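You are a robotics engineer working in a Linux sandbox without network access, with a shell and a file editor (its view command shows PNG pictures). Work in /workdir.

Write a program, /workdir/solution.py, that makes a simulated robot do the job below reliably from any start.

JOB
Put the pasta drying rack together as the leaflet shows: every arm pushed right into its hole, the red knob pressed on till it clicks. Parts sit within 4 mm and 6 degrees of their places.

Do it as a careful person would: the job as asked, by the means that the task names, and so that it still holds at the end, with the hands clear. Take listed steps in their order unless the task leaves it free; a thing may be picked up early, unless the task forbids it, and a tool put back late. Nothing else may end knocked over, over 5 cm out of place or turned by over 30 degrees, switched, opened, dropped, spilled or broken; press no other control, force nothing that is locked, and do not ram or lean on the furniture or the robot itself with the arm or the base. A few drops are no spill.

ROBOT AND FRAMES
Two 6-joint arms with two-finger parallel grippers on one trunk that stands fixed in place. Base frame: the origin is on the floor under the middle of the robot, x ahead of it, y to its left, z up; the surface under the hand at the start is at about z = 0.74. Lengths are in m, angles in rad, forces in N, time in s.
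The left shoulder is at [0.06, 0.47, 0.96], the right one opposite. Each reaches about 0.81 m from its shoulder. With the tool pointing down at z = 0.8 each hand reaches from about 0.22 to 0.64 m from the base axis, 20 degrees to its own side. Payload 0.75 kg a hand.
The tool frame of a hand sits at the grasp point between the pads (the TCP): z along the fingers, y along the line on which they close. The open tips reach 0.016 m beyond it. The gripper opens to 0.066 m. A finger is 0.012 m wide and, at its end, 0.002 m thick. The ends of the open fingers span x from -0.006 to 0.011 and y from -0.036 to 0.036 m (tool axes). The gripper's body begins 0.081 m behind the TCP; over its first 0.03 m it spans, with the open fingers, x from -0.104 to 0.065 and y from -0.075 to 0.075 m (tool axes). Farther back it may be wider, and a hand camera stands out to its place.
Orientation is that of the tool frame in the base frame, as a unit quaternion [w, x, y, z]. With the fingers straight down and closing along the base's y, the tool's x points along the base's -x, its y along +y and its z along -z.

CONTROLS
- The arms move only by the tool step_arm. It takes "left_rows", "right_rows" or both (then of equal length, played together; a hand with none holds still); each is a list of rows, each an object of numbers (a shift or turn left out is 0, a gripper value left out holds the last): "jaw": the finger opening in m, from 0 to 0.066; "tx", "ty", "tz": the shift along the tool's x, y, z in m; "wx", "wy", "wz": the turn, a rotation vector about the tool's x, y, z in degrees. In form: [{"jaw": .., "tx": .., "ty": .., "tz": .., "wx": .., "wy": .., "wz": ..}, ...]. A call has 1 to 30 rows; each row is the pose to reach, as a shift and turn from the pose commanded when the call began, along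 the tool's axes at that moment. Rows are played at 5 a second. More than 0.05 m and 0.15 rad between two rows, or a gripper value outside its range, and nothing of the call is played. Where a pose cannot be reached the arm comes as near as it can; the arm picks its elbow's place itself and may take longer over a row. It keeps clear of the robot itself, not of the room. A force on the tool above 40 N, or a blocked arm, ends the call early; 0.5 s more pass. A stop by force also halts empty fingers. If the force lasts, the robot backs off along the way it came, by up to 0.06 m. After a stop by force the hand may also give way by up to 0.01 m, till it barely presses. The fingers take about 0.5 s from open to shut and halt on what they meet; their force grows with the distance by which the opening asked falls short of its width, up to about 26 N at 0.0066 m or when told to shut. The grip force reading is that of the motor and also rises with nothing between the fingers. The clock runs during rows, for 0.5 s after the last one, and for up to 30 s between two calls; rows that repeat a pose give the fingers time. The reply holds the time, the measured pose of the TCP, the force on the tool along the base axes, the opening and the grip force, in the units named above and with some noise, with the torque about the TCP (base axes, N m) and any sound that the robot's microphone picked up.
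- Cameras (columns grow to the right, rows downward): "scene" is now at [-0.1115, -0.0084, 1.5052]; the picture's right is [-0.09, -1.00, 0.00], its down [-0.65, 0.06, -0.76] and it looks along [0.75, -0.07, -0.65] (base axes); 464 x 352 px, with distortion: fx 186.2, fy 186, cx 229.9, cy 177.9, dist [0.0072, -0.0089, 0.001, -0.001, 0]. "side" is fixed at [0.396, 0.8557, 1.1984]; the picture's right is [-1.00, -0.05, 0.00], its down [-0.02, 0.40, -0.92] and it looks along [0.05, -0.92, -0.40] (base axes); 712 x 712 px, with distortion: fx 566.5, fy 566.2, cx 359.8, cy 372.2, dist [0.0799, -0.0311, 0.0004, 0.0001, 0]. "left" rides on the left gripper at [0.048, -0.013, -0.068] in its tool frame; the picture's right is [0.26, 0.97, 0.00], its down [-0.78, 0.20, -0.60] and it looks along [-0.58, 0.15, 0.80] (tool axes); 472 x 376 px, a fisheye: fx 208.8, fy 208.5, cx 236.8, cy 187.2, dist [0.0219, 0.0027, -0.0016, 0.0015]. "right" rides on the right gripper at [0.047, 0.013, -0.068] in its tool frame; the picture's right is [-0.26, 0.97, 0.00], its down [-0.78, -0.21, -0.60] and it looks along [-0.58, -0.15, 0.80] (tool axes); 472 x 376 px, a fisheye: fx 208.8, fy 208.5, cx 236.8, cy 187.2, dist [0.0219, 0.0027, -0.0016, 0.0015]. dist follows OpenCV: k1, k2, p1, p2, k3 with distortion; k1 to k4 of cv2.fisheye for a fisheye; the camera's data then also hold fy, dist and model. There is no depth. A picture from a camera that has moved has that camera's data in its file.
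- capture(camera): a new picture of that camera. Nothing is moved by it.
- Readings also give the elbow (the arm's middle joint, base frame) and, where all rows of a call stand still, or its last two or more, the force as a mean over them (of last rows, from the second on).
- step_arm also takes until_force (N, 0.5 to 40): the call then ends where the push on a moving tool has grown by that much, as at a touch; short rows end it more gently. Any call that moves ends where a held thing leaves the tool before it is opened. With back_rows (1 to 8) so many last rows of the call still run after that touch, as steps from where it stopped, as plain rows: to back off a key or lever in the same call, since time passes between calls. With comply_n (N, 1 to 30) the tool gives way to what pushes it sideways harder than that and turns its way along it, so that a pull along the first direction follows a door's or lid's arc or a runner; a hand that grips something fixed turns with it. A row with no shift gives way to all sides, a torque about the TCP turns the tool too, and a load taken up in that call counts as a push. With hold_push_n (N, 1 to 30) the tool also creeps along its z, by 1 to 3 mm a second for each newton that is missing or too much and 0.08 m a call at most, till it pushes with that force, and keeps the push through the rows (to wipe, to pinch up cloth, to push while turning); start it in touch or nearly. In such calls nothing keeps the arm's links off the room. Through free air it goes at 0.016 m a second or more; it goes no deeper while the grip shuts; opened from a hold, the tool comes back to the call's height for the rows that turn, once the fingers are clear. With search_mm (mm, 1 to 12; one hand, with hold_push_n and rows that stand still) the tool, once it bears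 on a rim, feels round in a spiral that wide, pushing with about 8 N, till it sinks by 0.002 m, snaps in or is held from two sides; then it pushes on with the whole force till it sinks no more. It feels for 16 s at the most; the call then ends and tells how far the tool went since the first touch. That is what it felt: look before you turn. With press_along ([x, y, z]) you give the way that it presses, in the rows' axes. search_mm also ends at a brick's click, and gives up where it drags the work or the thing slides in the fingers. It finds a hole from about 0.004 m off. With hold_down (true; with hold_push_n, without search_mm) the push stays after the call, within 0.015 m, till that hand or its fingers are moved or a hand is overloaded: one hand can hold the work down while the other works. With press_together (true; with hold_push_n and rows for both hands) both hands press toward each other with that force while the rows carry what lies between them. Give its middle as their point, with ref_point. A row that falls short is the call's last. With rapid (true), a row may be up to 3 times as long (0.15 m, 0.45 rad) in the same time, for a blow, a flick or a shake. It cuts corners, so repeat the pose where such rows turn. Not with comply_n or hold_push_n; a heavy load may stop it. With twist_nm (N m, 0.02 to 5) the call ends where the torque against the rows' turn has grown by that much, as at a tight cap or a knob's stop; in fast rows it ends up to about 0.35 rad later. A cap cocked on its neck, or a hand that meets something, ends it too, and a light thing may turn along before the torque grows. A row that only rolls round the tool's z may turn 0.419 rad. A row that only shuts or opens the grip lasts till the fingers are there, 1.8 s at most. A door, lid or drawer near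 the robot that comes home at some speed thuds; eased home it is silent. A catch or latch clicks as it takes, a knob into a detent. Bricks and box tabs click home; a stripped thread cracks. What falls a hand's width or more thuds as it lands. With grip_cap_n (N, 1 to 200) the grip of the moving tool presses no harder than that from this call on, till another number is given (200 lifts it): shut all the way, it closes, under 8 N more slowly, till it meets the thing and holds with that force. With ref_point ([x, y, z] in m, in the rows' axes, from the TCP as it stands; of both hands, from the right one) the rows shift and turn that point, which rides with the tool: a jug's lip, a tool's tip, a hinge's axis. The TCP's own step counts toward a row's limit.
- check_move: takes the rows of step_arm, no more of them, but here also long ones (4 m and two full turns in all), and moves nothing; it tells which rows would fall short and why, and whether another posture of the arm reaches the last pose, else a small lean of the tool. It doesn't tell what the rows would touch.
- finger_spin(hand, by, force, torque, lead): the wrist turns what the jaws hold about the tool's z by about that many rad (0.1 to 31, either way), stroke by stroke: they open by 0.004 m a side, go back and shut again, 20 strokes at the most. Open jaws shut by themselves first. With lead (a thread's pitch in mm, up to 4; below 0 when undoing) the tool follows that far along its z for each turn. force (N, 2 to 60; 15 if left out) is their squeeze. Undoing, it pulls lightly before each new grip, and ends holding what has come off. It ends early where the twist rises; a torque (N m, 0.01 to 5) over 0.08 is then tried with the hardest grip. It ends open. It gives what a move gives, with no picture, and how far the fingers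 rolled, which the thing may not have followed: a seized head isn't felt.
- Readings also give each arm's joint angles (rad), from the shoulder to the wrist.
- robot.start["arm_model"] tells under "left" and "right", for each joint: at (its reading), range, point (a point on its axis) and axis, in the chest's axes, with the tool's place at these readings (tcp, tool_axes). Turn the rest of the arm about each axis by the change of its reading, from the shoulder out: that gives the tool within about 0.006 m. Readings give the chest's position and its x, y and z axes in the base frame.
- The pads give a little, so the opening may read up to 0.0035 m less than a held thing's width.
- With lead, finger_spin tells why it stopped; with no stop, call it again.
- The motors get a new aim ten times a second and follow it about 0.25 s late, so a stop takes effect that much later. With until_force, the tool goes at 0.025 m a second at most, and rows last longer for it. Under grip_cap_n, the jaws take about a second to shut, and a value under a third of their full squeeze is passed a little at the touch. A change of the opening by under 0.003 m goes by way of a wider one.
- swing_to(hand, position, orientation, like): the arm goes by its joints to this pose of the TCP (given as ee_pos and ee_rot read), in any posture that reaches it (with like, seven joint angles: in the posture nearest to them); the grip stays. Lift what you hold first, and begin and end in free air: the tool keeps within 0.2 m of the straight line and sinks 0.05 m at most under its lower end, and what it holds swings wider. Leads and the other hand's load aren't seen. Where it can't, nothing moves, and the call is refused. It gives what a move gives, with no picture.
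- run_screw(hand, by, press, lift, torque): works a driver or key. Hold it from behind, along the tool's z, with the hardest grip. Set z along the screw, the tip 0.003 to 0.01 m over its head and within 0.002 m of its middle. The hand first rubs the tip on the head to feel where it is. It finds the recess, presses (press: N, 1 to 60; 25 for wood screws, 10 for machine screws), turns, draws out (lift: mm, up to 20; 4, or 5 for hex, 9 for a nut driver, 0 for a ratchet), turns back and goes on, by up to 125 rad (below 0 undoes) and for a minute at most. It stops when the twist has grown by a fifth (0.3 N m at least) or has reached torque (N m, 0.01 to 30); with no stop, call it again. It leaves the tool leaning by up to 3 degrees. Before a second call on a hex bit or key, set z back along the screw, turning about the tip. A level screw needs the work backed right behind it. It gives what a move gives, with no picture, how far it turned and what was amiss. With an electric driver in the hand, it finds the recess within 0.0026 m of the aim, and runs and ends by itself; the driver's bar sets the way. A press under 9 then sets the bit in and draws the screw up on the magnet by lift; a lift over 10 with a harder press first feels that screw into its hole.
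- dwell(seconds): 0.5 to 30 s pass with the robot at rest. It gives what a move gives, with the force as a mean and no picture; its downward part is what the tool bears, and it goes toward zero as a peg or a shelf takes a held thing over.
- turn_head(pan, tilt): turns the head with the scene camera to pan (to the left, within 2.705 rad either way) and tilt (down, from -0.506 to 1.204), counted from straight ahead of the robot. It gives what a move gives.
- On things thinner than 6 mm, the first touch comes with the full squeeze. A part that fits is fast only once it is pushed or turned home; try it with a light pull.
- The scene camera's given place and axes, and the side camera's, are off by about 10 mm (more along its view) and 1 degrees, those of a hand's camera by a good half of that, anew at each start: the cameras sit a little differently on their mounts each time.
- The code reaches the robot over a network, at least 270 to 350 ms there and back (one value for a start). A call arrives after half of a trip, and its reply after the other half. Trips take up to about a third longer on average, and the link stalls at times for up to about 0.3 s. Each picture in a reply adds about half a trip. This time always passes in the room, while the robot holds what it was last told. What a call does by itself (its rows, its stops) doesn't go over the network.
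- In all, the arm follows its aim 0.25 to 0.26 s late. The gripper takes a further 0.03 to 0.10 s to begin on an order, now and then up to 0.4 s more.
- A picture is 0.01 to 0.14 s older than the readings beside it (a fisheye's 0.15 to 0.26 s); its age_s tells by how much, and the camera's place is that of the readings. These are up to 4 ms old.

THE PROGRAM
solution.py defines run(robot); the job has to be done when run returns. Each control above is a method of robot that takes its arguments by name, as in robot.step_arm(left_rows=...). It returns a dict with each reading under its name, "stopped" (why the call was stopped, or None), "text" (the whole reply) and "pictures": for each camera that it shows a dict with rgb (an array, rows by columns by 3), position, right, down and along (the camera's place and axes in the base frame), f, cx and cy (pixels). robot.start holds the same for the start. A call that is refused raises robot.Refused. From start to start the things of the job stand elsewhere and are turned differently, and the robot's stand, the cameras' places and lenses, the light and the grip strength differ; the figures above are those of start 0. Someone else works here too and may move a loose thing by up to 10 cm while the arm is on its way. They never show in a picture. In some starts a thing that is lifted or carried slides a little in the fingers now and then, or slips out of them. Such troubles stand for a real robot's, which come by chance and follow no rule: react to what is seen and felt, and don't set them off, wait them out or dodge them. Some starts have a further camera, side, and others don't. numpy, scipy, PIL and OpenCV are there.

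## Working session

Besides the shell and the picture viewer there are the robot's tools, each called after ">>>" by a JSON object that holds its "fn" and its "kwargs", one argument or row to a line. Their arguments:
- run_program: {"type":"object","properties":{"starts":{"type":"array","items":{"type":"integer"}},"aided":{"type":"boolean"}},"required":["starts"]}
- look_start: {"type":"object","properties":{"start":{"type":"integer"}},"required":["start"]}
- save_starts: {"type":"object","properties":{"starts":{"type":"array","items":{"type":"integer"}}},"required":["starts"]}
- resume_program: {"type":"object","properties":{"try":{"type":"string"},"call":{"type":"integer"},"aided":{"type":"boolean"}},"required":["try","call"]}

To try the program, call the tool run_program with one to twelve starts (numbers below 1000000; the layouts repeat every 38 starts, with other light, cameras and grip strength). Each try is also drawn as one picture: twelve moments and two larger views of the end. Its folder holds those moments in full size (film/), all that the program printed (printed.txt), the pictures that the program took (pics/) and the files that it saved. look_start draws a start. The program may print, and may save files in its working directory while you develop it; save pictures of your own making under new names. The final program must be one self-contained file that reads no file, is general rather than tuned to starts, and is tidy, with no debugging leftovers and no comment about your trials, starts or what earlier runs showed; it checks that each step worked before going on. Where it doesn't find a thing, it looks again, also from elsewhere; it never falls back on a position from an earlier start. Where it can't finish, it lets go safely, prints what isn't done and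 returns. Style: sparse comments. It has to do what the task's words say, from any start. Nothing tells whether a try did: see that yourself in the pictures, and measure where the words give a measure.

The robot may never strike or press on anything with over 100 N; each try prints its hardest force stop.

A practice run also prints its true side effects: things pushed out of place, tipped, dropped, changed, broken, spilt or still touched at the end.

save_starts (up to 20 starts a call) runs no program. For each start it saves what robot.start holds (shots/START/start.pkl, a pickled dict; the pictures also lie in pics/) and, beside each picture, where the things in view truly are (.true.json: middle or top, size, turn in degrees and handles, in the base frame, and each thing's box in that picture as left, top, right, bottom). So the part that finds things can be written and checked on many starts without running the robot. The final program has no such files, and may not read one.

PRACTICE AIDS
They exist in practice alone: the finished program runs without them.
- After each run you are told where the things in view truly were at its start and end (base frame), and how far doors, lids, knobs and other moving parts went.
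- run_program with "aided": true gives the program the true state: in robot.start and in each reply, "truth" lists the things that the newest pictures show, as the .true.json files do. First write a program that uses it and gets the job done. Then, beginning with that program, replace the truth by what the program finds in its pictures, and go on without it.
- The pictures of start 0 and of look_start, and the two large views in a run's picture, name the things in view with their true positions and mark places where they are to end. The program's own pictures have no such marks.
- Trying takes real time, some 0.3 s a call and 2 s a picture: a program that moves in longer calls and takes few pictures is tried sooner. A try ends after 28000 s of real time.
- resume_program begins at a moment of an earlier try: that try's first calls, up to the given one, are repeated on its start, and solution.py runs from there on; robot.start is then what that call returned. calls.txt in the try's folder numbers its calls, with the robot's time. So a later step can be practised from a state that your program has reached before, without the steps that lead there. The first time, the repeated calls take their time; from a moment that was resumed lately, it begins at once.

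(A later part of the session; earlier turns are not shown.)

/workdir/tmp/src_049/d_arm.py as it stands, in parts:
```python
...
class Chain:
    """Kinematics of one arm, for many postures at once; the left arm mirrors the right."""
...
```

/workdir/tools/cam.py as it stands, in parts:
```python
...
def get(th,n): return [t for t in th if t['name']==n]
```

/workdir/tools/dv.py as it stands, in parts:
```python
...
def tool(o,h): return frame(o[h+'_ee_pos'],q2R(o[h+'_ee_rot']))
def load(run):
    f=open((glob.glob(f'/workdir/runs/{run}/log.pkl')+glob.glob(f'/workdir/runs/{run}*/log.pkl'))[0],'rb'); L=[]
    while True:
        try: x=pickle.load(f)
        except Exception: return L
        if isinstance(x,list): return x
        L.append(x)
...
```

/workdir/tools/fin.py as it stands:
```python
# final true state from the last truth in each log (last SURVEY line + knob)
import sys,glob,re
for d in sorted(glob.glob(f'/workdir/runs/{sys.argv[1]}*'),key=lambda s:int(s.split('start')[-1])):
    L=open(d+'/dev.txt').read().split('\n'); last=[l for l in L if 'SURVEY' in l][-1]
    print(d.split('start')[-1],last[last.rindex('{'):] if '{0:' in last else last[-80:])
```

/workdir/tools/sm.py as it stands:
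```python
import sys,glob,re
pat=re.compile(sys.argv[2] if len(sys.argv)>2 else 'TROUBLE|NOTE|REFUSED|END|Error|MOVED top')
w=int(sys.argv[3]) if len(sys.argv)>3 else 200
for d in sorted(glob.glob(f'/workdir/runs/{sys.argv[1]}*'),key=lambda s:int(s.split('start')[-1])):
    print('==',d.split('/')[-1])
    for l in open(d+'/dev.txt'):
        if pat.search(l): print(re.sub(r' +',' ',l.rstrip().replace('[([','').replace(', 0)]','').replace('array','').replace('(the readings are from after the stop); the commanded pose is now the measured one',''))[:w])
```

```bash
cd /workdir && python tools/fin.py 049; python tools/sm.py 049 'TROUBLE|NOTE(?!.*snap)|REFUSED|Error|MOVED top|PUT BACK' 260
```

```text
126 {0: 29.4, 1: 28.4, 2: 28.1, 3: 29.5, 4: 28.1, 5: 28.5, 6: 30.3, 7: 27.5}
127 {0: 28.7, 1: 29.3, 2: 28.7, 3: 28.7, 4: 28.1, 5: 28.7, 6: 28.5, 7: 28.7}
128 {0: 27.4, 1: 28.7, 2: 28.0, 3: 29.1, 4: 28.9, 5: 27.1, 6: 29.6, 7: 28.5}
129 {0: 29.0, 1: 29.0, 2: 28.3, 3: 28.8, 4: 28.1, 5: 28.4, 6: 29.0, 7: 28.8}
130 {0: 27.9, 1: 29.2, 2: 28.7, 3: 28.2, 4: 28.7, 5: 28.7, 6: 28.7, 7: 29.4}
131 {0: 28.3, 1: 28.9, 2: 28.2, 3: 28.9, 4: 28.3, 5: 28.9, 6: 29.1, 7: 28.9}
132 {0: 28.9, 1: 28.8, 2: 28.9, 3: 28.4, 4: 28.2, 5: 28.4}
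133 {0: 27.8, 1: 29.3, 2: 28.6, 3: 28.3, 4: 29.5, 5: 28.3, 6: 28.6, 7: 29.0}
134 {0: 29.1, 1: 28.5, 2: 28.3, 3: 28.3, 4: 28.4, 5: 27.5, 6: 29.1, 7: 28.5}
135 {0: 28.8, 1: 28.3, 2: 28.6, 3: 28.8, 4: 28.8, 5: 29.3, 6: 29.1, 7: 28.3}
136 {0: 28.5, 1: 28.3, 2: 29.0, 3: 27.9, 4: 28.5, 5: 28.8, 6: 28.5, 7: 29.2}
137 {0: 29.0, 1: 28.5, 2: 28.1, 3: 28.9, 4: 28.4, 5: 27.9, 6: 29.3, 7: 28.3}
== 049_start126
== 049_start127
 602 REFUSED swing_to it found no way there; nothing moved
 624 NOTE step_arm ['stopped in row 2 (left hand): the held thing left the tool; the commanded pose is now the measured one']
== 049_start128
 553 NOTE step_arm ['stopped in row 2 (left hand): the held thing left the tool; the commanded pose is now the measured one']
== 049_start129
 488 TROUBLE Unseen("the arm wasn't seen where it should be") [('set_dowel', 1752), ('insert_dowel', 1704), ('fetch_dowel', 1700), ('fetch', 1486), ('g', 1888), ('close_on', 1459), ('locate', 1906), ('locate', 1018)]
== 049_start130
 258 TROUBLE Unseen("the held arm wasn't seen where it should be") [('set_dowel', 1752), ('insert_dowel', 1711), ('enter', 1165), ('try_hole', 1146), ('align', 1139), ('measure', 1091), ('felt', 1033), ('locate', 1906), ('locate', 1018)]
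== 049_start131
== 049_start132
 211 TROUBLE Unseen("the held arm wasn't seen where it should be") [('set_dowel', 1752), ('insert_dowel', 1711), ('enter', 1163), ('measure', 1091), ('felt', 1033), ('locate', 1906), ('locate', 1018)]
 226 TROUBLE Unseen("the held arm wasn't seen where it should be") [('set_dowel', 1752), ('insert_dowel', 1711), ('enter', 1163), ('measure', 1091), ('felt', 1033), ('locate', 1906), ('locate', 1018)]
 241 TROUBLE Unseen("the held arm wasn't seen where it should be") [('set_dowel', 1752), ('insert_dowel', 1711), ('enter', 1163), ('measure', 1091), ('felt', 1033), ('locate', 1906), ('locate', 1018)]
 256 TROUBLE Unseen("the held arm wasn't seen where it should be") [('set_dowel', 1752), ('insert_dowel', 1711), ('enter', 1163), ('measure', 1091), ('felt', 1033), ('locate', 1906), ('locate', 1018)]
 261 NOTE swing_to ['stopped (right hand): the held thing left the tool; the commanded pose is now the measured one']
 275 TROUBLE Unseen("the held arm wasn't seen where it should be") [('set_dowel', 1752), ('insert_dowel', 1711), ('enter', 1163), ('measure', 1091), ('felt', 1033), ('locate', 1906), ('locate', 1018)]
 303 TROUBLE Trouble('the fingers missed the arm') [('set_dowel', 1752), ('insert_dowel', 1704), ('fetch_dowel', 1700), ('fetch', 1486), ('g', 1888), ('close_on', 1467)]
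 667 REFUSED swing_to it found no way there; nothing moved
 723 NOTE step_arm ['stopped in row 2 (right hand): the held thing left the tool; the commanded pose is now the measured one']
 724 TROUBLE Trouble('the right arm was stopped: stopped in row 2 (right hand): the held thing left the tool; the commanded pose is now the measured one') [('set_dowel', 1752), ('insert_dowel', 1704), ('fetch_dowel', 1700), ('fetch', 1486), ('g', 1888), ('clos
 784 TROUBLE Unseen("the arm wasn't seen where it should be") [('set_dowel', 1752), ('insert_dowel', 1704), ('fetch_dowel', 1700), ('fetch', 1477), ('g', 1888), ('recognise', 1412), ('locate', 1906), ('locate', 1018)]
 809 TROUBLE Unseen("the arm wasn't seen where it should be") [('set_dowel', 1752), ('insert_dowel', 1704), ('fetch_dowel', 1700), ('fetch', 1486), ('g', 1888), ('close_on', 1459), ('locate', 1906), ('locate', 1018)]
 832 TROUBLE Unseen("the arm wasn't seen where it should be") [('set_dowel', 1752), ('insert_dowel', 1704), ('fetch_dowel', 1700), ('fetch', 1477), ('g', 1888), ('recognise', 1412), ('locate', 1906), ('locate', 1018)]
 857 TROUBLE Unseen("the arm wasn't seen where it should be") [('set_dowel', 1752), ('insert_dowel', 1704), ('fetch_dowel', 1700), ('fetch', 1486), ('g', 1888), ('close_on', 1459), ('locate', 1906), ('locate', 1018)]
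 886 TROUBLE Unseen('no arm was found') [('set_dowel', 1752), ('insert_dowel', 1704), ('fetch_dowel', 1689), ('candidates', 1372), ('g', 1888), ('seek', 1347)]
 946 TROUBLE Trouble('the fingers missed the arm') [('set_dowel', 1752), ('insert_dowel', 1704), ('fetch_dowel', 1700), ('fetch', 1486), ('g', 1888), ('close_on', 1467)]
 968 TROUBLE Trouble('the fingers missed the arm') [('set_dowel', 1752), ('insert_dowel', 1704), ('fetch_dowel', 1700), ('fetch', 1486), ('g', 1888), ('close_on', 1467)]
== 049_start133
 755 TROUBLE Trouble("the arm wouldn't go in") [('set_dowel', 1752), ('insert_dowel', 1711), ('enter', 1169)]
== 049_start134
== 049_start135
== 049_start136
 313 NOTE step_arm ['stopped in row 2 (left hand): the held thing left the tool; the commanded pose is now the measured one']
 389 NOTE step_arm ['stopped in row 2 (right hand): the held thing left the tool; the commanded pose is now the measured one']
== 049_start137
```

View /workdir/runs/049_start132/film.png

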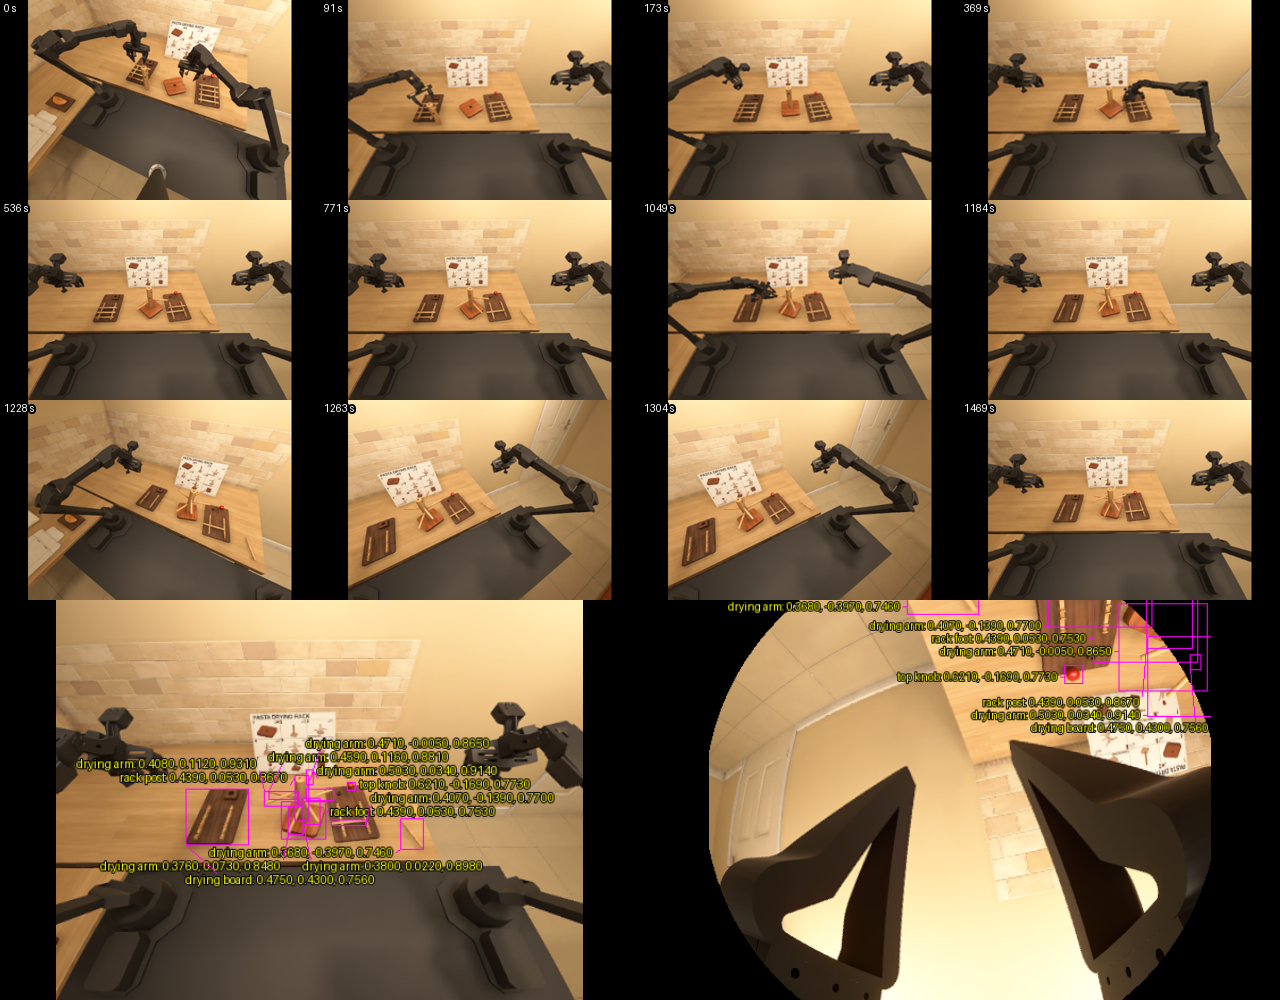

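```bash
cd /workdir && awk '$1>=165 && $1<=330' runs/049_start132/dev.txt | cut -c1-230 | grep -v creep
```

```text
 168 SURVEY t=244 real=285 foot [0.46 0.06] [([0.452, 0.064, 0.753], -83.0, 0)] {'post': 0, 'arm': 7, 'knob': 1} {0: 28.7}
 168 TURN 32 98 [([0.452, 0.064, 0.867], 97.0, 0)]
 174    see post 0.72 0 [-0.4 -0.5 -0.3 -0.   0.1  0.2]
 179   gripped left post 0.039 [ 0.6  0.   1.1 -0.2 -0.3  0.1]
 179   place [0.46 0.06] [0.46 0.06]
 185   turned [0.461  0.0587] 130 [([0.451, 0.059, 0.867], 132.0, 0)] [([0.451, 0.059, 0.753], -48.0, 0)]
 188   place [0.46 0.06] [0.46 0.06]
 192    see arm 0.93 0 [ 0.7 -1.3  2.3  0.7 -0.5 -0.1]
 194    see arm 0.94 0 [0.3 1.2 0.6 0.  0.2 0.3]
 200   gripped right arm 0.0104 [-0.6  0.   0.7  0.1  0.2  0.1]
 202    see held arm 0.87 1 [-1.6  0.6 -1.3  0.5 -0.4  0. ]
 211    see held arm 0.40 5 [ 1.3  2.5 -0.2 -1.1 -2.9  0. ]
 211 TROUBLE Unseen("the held arm wasn't seen where it should be") [('set_dowel', 1752), ('insert_dowel', 1711), ('enter', 1163), ('measure', 1091), ('felt', 1033), ('locate', 1906), ('locate', 1018)]
 219 SURVEY t=325 real=370 foot [0.452 0.052] [([0.451, 0.059, 0.753], -48.0, 0)] {'post': 0, 'arm': 6, 'knob': 1} {0: 28.3, 16: -410.8}
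 226    see held arm 0.43 4 [ 0.   2.1 19.5  0.2  0.3 -0. ]
 226 TROUBLE Unseen("the held arm wasn't seen where it should be") [('set_dowel', 1752), ('insert_dowel', 1711), ('enter', 1163), ('measure', 1091), ('felt', 1033), ('locate', 1906), ('locate', 1018)]
 234 SURVEY t=349 real=398 foot [0.452 0.052] [([0.451, 0.059, 0.753], -48.0, 0)] {'post': 0, 'arm': 6, 'knob': 1} {0: 28.3, 15: -409.4}
 241    see held arm 0.42 4 [-0.6  1.8 20.2  1.3  0.5 -0. ]
 241 TROUBLE Unseen("the held arm wasn't seen where it should be") [('set_dowel', 1752), ('insert_dowel', 1711), ('enter', 1163), ('measure', 1091), ('felt', 1033), ('locate', 1906), ('locate', 1018)]
 249 SURVEY t=372 real=425 foot [0.456 0.056] [([0.451, 0.059, 0.753], -48.0, 0)] {'post': 0, 'arm': 6, 'knob': 1} {0: 28.3, 15: -409.4}
 256    see held arm 0.41 4 [ 2.7  2.1 13.9  1.3 -1.7 -0. ]
 256 TROUBLE Unseen("the held arm wasn't seen where it should be") [('set_dowel', 1752), ('insert_dowel', 1711), ('enter', 1163), ('measure', 1091), ('felt', 1033), ('locate', 1906), ('locate', 1018)]
 261 NOTE swing_to ['stopped (right hand): the held thing left the tool; the commanded pose is now the measured one']
 268 SURVEY t=403 real=459 foot [0.456 0.056] [([0.451, 0.059, 0.753], -48.0, 0)] {'post': 0, 'arm': 6, 'knob': 1} {0: 28.3}
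 275    wider held arm 0.31 0.35 -4.2 -1.0 [  8.2  -0.2   2.5   1.5 -23.9  -0. ] [ -0.9   0.6 -26.3   1.1   2.3   0. ]
 275    see held arm 0.35 3 [  8.2  -0.2   2.5   1.5 -23.9  -0. ]
 275 TROUBLE Unseen("the held arm wasn't seen where it should be") [('set_dowel', 1752), ('insert_dowel', 1711), ('enter', 1163), ('measure', 1091), ('felt', 1033), ('locate', 1906), ('locate', 1018)]
 284 SURVEY t=429 real=481 foot [0.452 0.052] [([0.451, 0.059, 0.753], -48.0, 0)] {'post': 0, 'arm': 6, 'knob': 1} {0: 28.3}
 284   place [0.46 0.06] [0.452 0.052]
 287    see arm 0.87 1 [ -3.6  -1.  -21.6   0.4   0.4   0. ]
 290    see arm 0.86 0 [ 3.  -3.3 -1.8  0.3  0.3 -0.7]
 303 TROUBLE Trouble('the fingers missed the arm') [('set_dowel', 1752), ('insert_dowel', 1704), ('fetch_dowel', 1700), ('fetch', 1486), ('g', 1888), ('close_on', 1467)]
 308 SURVEY t=463 real=516 foot [0.456 0.056] [([0.451, 0.059, 0.753], -48.0, 0)] {'post': 0, 'arm': 6, 'knob': 1} {0: 28.3}
 308   place [0.46 0.06] [0.456 0.056]
 311    see arm 0.95 0 [-1.4 -1.9 -8.2  1.   0.1 -0.1]
 313    see arm 0.94 0 [ 0.5  1.6 -0.4  0.3 -0.1  0.3]
 319   gripped right arm 0.0107 [-0.5 -0.   0.1 -0.   0.2  0.1]
 321    wider held arm 0.70 0.96 12.8 17.8 [  9.5   0.6  -0.7   1.  -14.9   0. ] [ 0.1 -1.1  2.8 -1.3 -3.3 -0. ]
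 321    see held arm 0.96 6 [  9.5   0.6  -0.7   1.  -14.9   0. ]
 328    see held arm 0.93 0 [ 0.4  0.   1.  -0.2  1.   0. ]
 329    see arm 0.90 0 [ 0.5 -4.6  3.2  0.9  1.1 -0. ]
 329      cmp 0.76 0.90 [ -1.1  -2.4 -27.7   0.3   1.4   0. ] sd [ 2.5 11.2  1.2  2.   0.5] read [ -2.9   3.6 -31.   -0.5   0.3]
 329      cmp 0.73 0.93 [ -2.4   2.3 -26.5  -2.4   1.5   0. ] sd [3.4 1.2 2.6 1.6 1.6] read [ -2.9   3.6 -31.   -0.5   0.3]
```

```bash
cd /workdir && cat tools/nv.py; cat tools/dv.py; cat tmp/t10.py
```

```text
# usage: nv.py RUN call[,call...] [half] [scale] : overlays of notes (fit: green/cyan, prior guess: red)
exec(open('/workdir/tools/dv.py').read())
run=sys.argv[1]; L=load(run); N=notes(run); ims=[]; lab=[]
half=int(sys.argv[3]) if len(sys.argv)>3 else 0; sc=float(sys.argv[4]) if len(sys.argv)>4 else 2
for c in map(int,sys.argv[2].split(',')):
    pic=list(L[c][2]['pictures'].values())[0]
    im=cv2.resize(pic['rgb'][...,::-1].copy(),None,fx=sc,fy=sc,interpolation=cv2.INTER_CUBIC); ns=[n for n in N if n['call']==c]; cen=[]
    for n,col in zip(ns,[(255,0,0),(0,200,0),(0,0,255),(255,0,255),(255,255,0)]*9):
        for u in n['uv']: cv2.circle(im,tuple(int(a) for a in np.clip((u+0.5)*sc,-1e4,1e4)),1,col,-1)
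        cen.append(np.median(n['uv'],0))
    if half: im=crop(im,np.mean(cen,0) if cen else (236,188),half,sc)
    ims.append(im); lab.append('%d %s '%(c,list(L[c][2]['pictures'])[0])+' '.join('%s %.2f'%(n['tag'],n['share']) for n in ns))
sheet(ims,int(sys.argv[5]) if len(sys.argv)>5 else 2,labels=lab)
import sys,glob,pickle,json,time
sys.path.insert(0,'/workdir/tools')
for f in sorted(glob.glob('/workdir/src/[a-y]_*.py')): exec(compile(open(f).read(),f,'exec'))
np.set_printoptions(precision=4, suppress=True, linewidth=170)
import cam
def q2R(q): return Rotation.from_quat([q[1],q[2],q[3],q[0]]).as_matrix()
def tool(o,h): return frame(o[h+'_ee_pos'],q2R(o[h+'_ee_rot']))
def load(run):
    f=open((glob.glob(f'/workdir/runs/{run}/log.pkl')+glob.glob(f'/workdir/runs/{run}*/log.pkl'))[0],'rb'); L=[]
    while True:
        try: x=pickle.load(f)
        except Exception: return L
        if isinstance(x,list): return x
        L.append(x)
def shots(L,c):
    last=None
    for i,l in enumerate(L):
        n,o=l[0],l[2]
        if 'left_ee_pos' in o: last=o
        if n=='capture' and c in o['pictures']: yield i,o['pictures'][c],last,o.get('truth')
def draw(v,items,sc=2,gamma=1):
    im=cv2.resize((255*(v.rgb[...,::-1]/255)**gamma*(0.7+0.3*v.free[...,None])).astype(np.uint8),None,fx=sc,fy=sc,interpolation=cv2.INTER_CUBIC)
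    for (shape,T),c in zip(items,[(255,0,0),(0,255,0),(255,255,0),(255,0,255),(0,0,255)]*9):
        for u in v.project(apply(T,shape(v.eye(T))[:,:3])): cv2.circle(im,tuple(int(a) for a in np.clip((u+0.5)*sc,-1e4,1e4)),1,c,-1)
    return im
def crop(im,c,half,sc):
    c=np.clip((np.array(c)+.5)*sc,0,[im.shape[1],im.shape[0]]).astype(int); return cv2.copyMakeBorder(im,half,half,half,half,0)[c[1]:c[1]+2*half,c[0]:c[0]+2*half]
def sheet(ims,cols,out='/workdir/tmp/a.png',labels=None):
    h=max(i.shape[0] for i in ims); w=max(i.shape[1] for i in ims); S=np.zeros(((len(ims)+cols-1)//cols*h,cols*w,3),np.uint8)
    for k,im in enumerate(ims):
        im=im.copy()
        if labels: cv2.putText(im,str(labels[k]),(3,14),0,0.5,(0,255,0),1)
        S[k//cols*h:k//cols*h+im.shape[0],k%cols*w:k%cols*w+im.shape[1]]=im
    cv2.imwrite(out,S)
def bundle(items,mk,g0,gs,iters=6,scale=None,reaches=(2,2)):
    # items: [view,T,cov,prior,arg]; mk(g,arg)->shape ; shared parameters g
    g=np.array(g0,float); gs=np.array(gs,float); n=len(g)
    for it in range(iters):
        Hs=np.diag(gs**-2.); bs=(g0-g)/gs**2; sh=[]
        for I in items:
            v,T,cov,prior,arg=I; f=v.refine(mk(g,arg),T,cov,reaches,prior); I[1]=T=f.pose; sh.append(f.share); eye=v.eye(T)
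            E=mk(g,arg)(eye); uv,nr,pol,J=v.linearise(T,E); off,w,seen=v.probe(uv,nr,pol,2); w=w/(1+(off/0.7)**2)**2
            try: Jg=np.stack([((mk(g+np.eye(n)[i]*1e-6,arg)(eye)[:,:3]-E[:,:3])*J[:,:3]).sum(1)/1e-6 for i in range(n)],1)
            except ValueError: continue
            A=np.c_[Jg,J]; H=A.T@(A*w[:,None]); b=A.T@(w*off); H[n:,n:]+=inv(cov)*.5; b[n:]+=inv(cov)*.5@gap(T,prior)
            K=H[:n,n:]@inv(H[n:,n:]); Hs+=H[:n,:n]-K@H[n:,:n]; bs+=b[:n]-K@b[n:]
        g=g+np.linalg.solve(Hs,bs); print(it,'share %.3f'%np.mean(sh),(g*(1000 if scale is None else np.array(scale))).round(2))
    print('sd',(np.sqrt(np.diag(inv(Hs)))*0.3*(1000 if scale is None else np.array(scale))).round(2))
    return g
def notes(run): return pickle.load(open((glob.glob(f'/workdir/runs/{run}/notes.pkl')+glob.glob(f'/workdir/runs/{run}*/notes.pkl'))[0],'rb'))
def noteview(L,n):
    c=[k for k in L[n['call']][2]['pictures']][0]; v=View(L[n['call']][2]['pictures'][c],n.get('cam'))
    if 'tool' in n:
        v=v.without(finger_hulls(n['tool'],n['width']))
    return v
def commands(L,upto):
    cmd={s:tool(L[0][2],s) for s in ('left','right')}
    for n,k,o in L[:upto+1]:
        if n=='swing_to': cmd[k['hand']]=frame(k['position'],q2R(k['orientation']))
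        for s in cmd:
            if n=='step_arm' and s+'_rows' in k:
                x=k[s+'_rows'][-1]; cmd[s]=cmd[s]@twist(np.array([x.get(a,0) for a in ('tx','ty','tz','wx','wy','wz')])*np.repeat([1,DEG],3))
    return cmd
def nview(L,n):
    v=View(list(L[n['call']][2]['pictures'].values())[0],n['cam'])
    if 'free' in n: v.free=np.float32(np.unpackbits(n['free'])[:v.free.size].reshape(v.free.shape))
    return v
exec(open('/workdir/tools/dv.py').read())
run=sys.argv[1]; L=load(run); side=sys.argv[4]; C=Chain(side)
for i in range(int(sys.argv[2]),int(sys.argv[3])):
    n,k,o=L[i]
    if 'left_ee_pos' not in o: continue
    p=[(t['centre'],t['tilt']) for t in o.get('truth',[]) if t['name']=='rack post']
    q=np.delete(o[side+'_joint angles'],2)
    print(i,n,k.get('hand',''),round(o['t'],1),np.round(o[side+'_ee_pos'],3),q.round(2),'reach %.3f'%norm(C.links(q)[1][0]-C.shoulder),o[side+'_wrist_force'],p,'STOP' if o['stopped'] else '', np.round(np.delete(k['like'],2),2) if k.get('hand')==side else '')
```

```bash
cd /workdir && python tools/nv.py 049_start132 202,211,226,256 0 1.5 2
```

```text
(no output)
```

View /workdir/tmp/a.png

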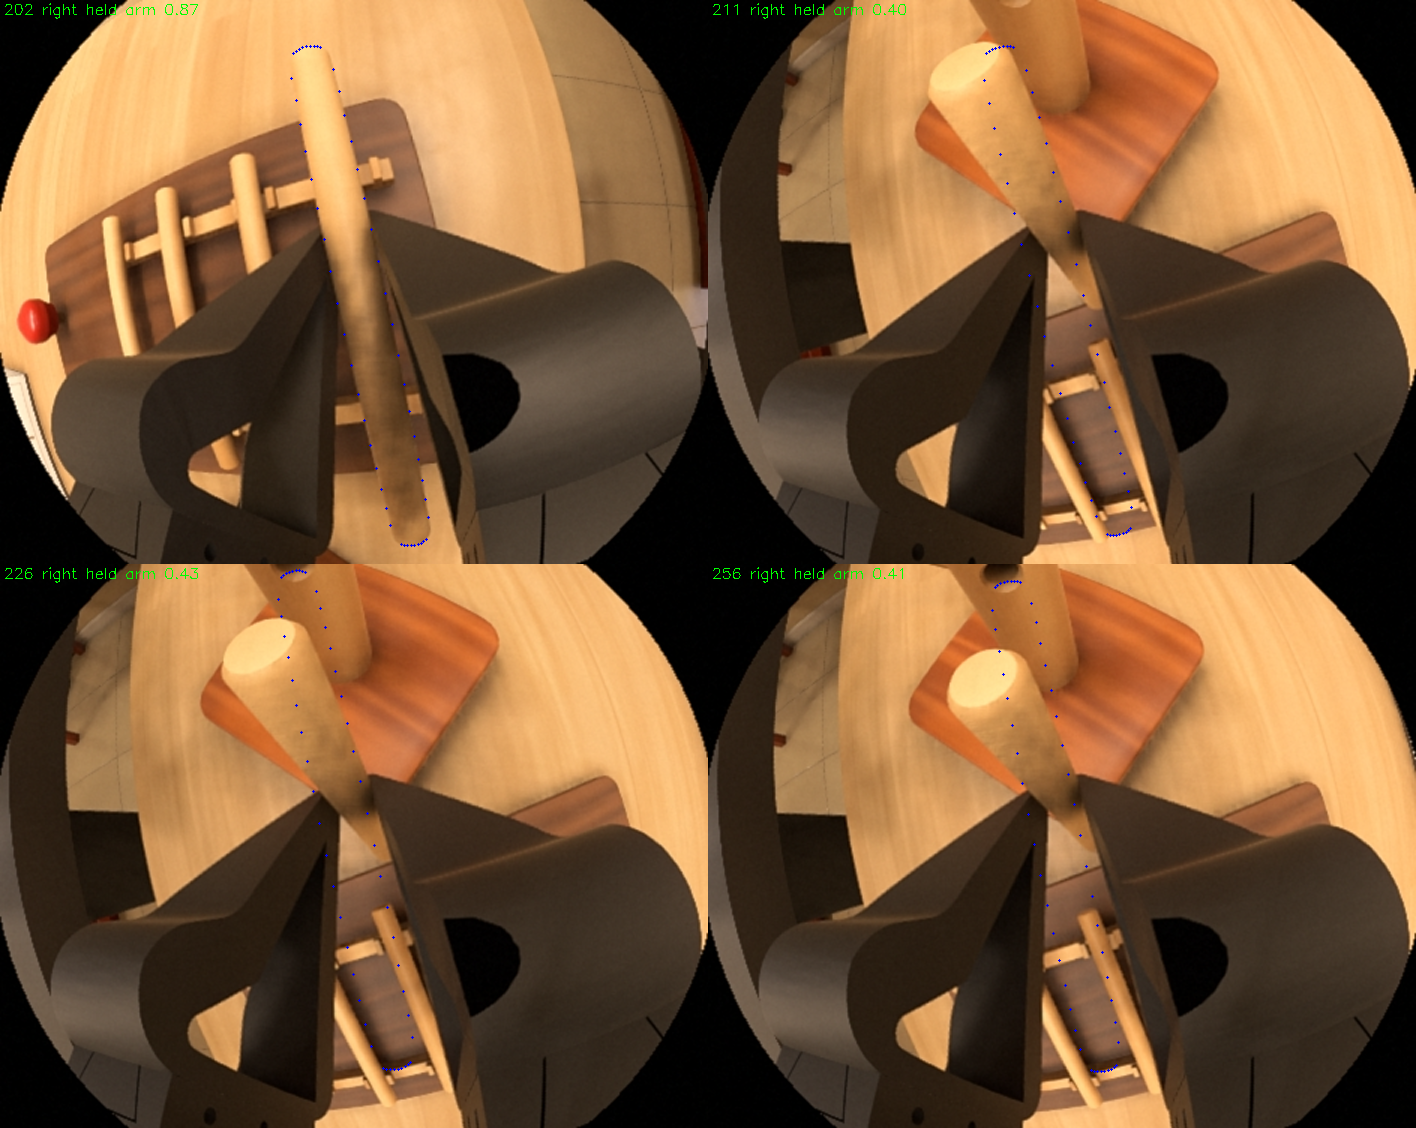

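```bash
cd /workdir && cat > tmp/t11.py <<'E'
exec(open('/workdir/tools/dv.py').read())
run=sys.argv[1]; L=load(run); side=sys.argv[4]; C=Chain(side)
for i in range(int(sys.argv[2]),int(sys.argv[3])):
    n,k,o=L[i]
    if n=='capture':
        print(i,'capture',k['camera'],[(t['centre'],t['yaw'],t['tilt']) for t in o.get('truth',[]) if t['name']=='drying arm' and t['centre'][2]>.775]); continue
    if 'left_ee_pos' not in o: continue
    q=np.delete(o[side+'_joint angles'],2); T=tool(o,side)
    print(i,n,k.get('hand','') or [a for a in k if 'rows' in a],round(o['t'],1),np.round(o[side+'_ee_pos'],3),T[:3,2].round(2),q.round(2),o[side+'_wrist_force'],o[side+'_width'],o[side+'_grasp_force'],k.get('grip_cap_n',''),'STOP' if o['stopped'] else '')
E
python tmp/t11.py 049_start132 194 228 right
```

```text
194 capture right [([0.408, 0.11, 0.848], 130.0, 12)]
195 step_arm ['right_rows'] 289.4 [ 0.355 -0.19   0.782] [ 0.04 -0.58 -0.82] [ 0.94  0.78  1.46 -0.38  1.41 -0.61] [2.3, 2.2, 3.2] 0.0421 0.1  
196 capture right [([0.408, 0.11, 0.848], 130.0, 12)]
197 step_arm ['right_rows'] 291.2 [ 0.356 -0.198  0.771] [ 0.04 -0.57 -0.82] [ 0.93  0.78  1.5  -0.39  1.36 -0.6 ] [1.4, 3.0, 4.1] 0.0421 0.0  
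198 step_arm ['right_rows'] 292.8 [ 0.356 -0.199  0.769] [ 0.04 -0.57 -0.82] [ 0.93  0.78  1.5  -0.39  1.36 -0.6 ] [2.9, 3.1, 1.9] 0.019 0.1 200 
199 step_arm ['right_rows'] 295.1 [ 0.356 -0.199  0.769] [ 0.04 -0.57 -0.82] [ 0.93  0.79  1.5  -0.4   1.36 -0.6 ] [2.8, 5.2, 2.6] 0.0114 4.0 4 
200 step_arm ['right_rows'] 296.5 [ 0.356 -0.199  0.769] [ 0.04 -0.57 -0.82] [ 0.93  0.79  1.5  -0.4   1.36 -0.6 ] [2.0, 5.6, 2.5] 0.0104 28.4 200 
201 step_arm ['right_rows'] 299.1 [ 0.356 -0.2    0.819] [ 0.04 -0.57 -0.82] [ 0.93  0.68  1.5  -0.39  1.45 -0.64] [2.2, 1.9, -7.5] 0.0104 28.1  
202 capture right [([0.356, -0.185, 0.82], -81.0, 11), ([0.408, 0.11, 0.848], 130.0, 12)]
203 swing_to left 302.0 [ 0.356 -0.199  0.82 ] [ 0.04 -0.57 -0.82] [ 0.93  0.68  1.5  -0.39  1.45 -0.65] [2.2, 2.0, -7.5] 0.0104 28.2  
204 swing_to left 303.8 [ 0.356 -0.199  0.82 ] [ 0.05 -0.57 -0.82] [ 0.93  0.68  1.5  -0.39  1.45 -0.65] [1.8, 2.8, -6.3] 0.0104 28.2  
205 swing_to left 305.5 [ 0.356 -0.199  0.82 ] [ 0.04 -0.57 -0.82] [ 0.93  0.68  1.5  -0.39  1.45 -0.65] [2.6, 2.7, -6.1] 0.0104 28.3  
206 capture left [([0.357, -0.184, 0.821], -81.0, 11), ([0.408, 0.11, 0.848], 130.0, 12)]
207 swing_to right 309.0 [ 0.386 -0.136  0.867] [-0.14  0.01 -0.99] [0.75 0.56 1.41 0.11 1.27 0.64] [13.7, 11.1, -3.5] 0.0107 28.3  
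208 swing_to right 311.1 [ 0.453 -0.09   0.983] [-0.02  0.59 -0.81] [0.58 0.44 1.33 0.6  1.08 1.94] [15.3, 10.3, -0.1] 0.0107 27.9  
209 swing_to right 312.3 [ 0.451 -0.092  0.919] [-0.03  0.58 -0.81] [0.58 0.5  1.45 0.66 0.95 1.82] [2.0, 1.2, 4.2] 0.0107 28.1  
210 swing_to right 313.5 [ 0.448 -0.056  0.868] [-0.03  0.58 -0.81] [0.65 0.64 1.4  0.7  0.86 1.82] [-9.8, -8.1, 1.5] 0.0107 27.8  
211 capture right [([0.446, -0.049, 0.838], 88.0, 72), ([0.408, 0.11, 0.848], 130.0, 12)]
212 step_arm ['left_rows'] 316.0 [ 0.449 -0.056  0.868] [-0.03  0.58 -0.81] [0.65 0.64 1.4  0.7  0.86 1.82] [-9.5, -6.4, 2.1] 0.0107 27.7 200 
213 swing_to left 317.3 [ 0.449 -0.056  0.868] [-0.03  0.58 -0.81] [0.65 0.64 1.4  0.7  0.85 1.82] [-9.9, -6.5, 2.3] 0.0107 27.6  
214 swing_to left 318.8 [ 0.449 -0.056  0.868] [-0.03  0.58 -0.81] [0.65 0.64 1.4  0.7  0.85 1.82] [-7.6, -5.9, 2.9] 0.0107 27.8  
215 swing_to left 320.4 [ 0.45  -0.056  0.868] [-0.03  0.58 -0.81] [0.65 0.64 1.4  0.7  0.85 1.82] [-6.9, -4.9, 2.4] 0.0107 27.7  
216 swing_to left 322.1 [ 0.45  -0.056  0.868] [-0.03  0.58 -0.81] [0.65 0.64 1.4  0.7  0.85 1.82] [-6.7, -4.5, 2.6] 0.0107 28.1  
217 swing_to right 324.0 [ 0.438 -0.248  1.046] [ 0.27  0.39 -0.88] [ 0.42 -0.    1.7   0.3   1.03  1.01] [11.4, 6.5, 3.0] 0.0107 28.0  
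218 swing_to right 325.8 [ 0.324 -0.435  1.127] [ 0.54  0.03 -0.84] [ 0.18 -0.65  2.02 -0.08  1.2   0.18] [4.9, 2.8, 6.7] 0.0107 28.1  
219 capture scene [([0.347, -0.436, 1.112], 180.0, 13), ([0.408, 0.11, 0.848], 130.0, 12)]
220 swing_to left 328.9 [ 0.324 -0.436  1.126] [ 0.54  0.03 -0.84] [ 0.18 -0.66  2.03 -0.08  1.2   0.18] [5.3, 0.9, 5.1] 0.0107 27.5  
221 swing_to left 330.6 [ 0.324 -0.436  1.126] [ 0.54  0.03 -0.84] [ 0.18 -0.66  2.03 -0.08  1.2   0.18] [4.8, 0.3, 4.8] 0.0107 27.8  
222 swing_to left 331.9 [ 0.324 -0.436  1.126] [ 0.54  0.03 -0.84] [ 0.18 -0.66  2.03 -0.08  1.2   0.18] [2.9, -0.1, 4.5] 0.0107 27.9  
223 capture left [([0.347, -0.436, 1.111], 180.0, 13), ([0.408, 0.11, 0.848], 130.0, 12)]
224 swing_to right 335.0 [ 0.438 -0.247  1.048] [ 0.28  0.4  -0.87] [ 0.42 -0.01  1.72  0.31  1.02  1.  ] [-5.6, -3.6, -0.9] 0.0107 27.5  
225 swing_to right 336.9 [ 0.452 -0.056  0.87 ] [-0.01  0.58 -0.81] [0.64 0.64 1.4  0.69 0.84 1.82] [-6.5, -4.3, 2.7] 0.0107 28.3  
226 capture right [([0.45, -0.047, 0.84], 89.0, 76), ([0.408, 0.11, 0.848], 130.0, 12)]
227 step_arm ['left_rows'] 339.4 [ 0.453 -0.056  0.87 ] [-0.01  0.59 -0.81] [0.64 0.64 1.4  0.7  0.84 1.82] [-4.6, -3.7, 2.1] 0.0107 27.7 200 
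```

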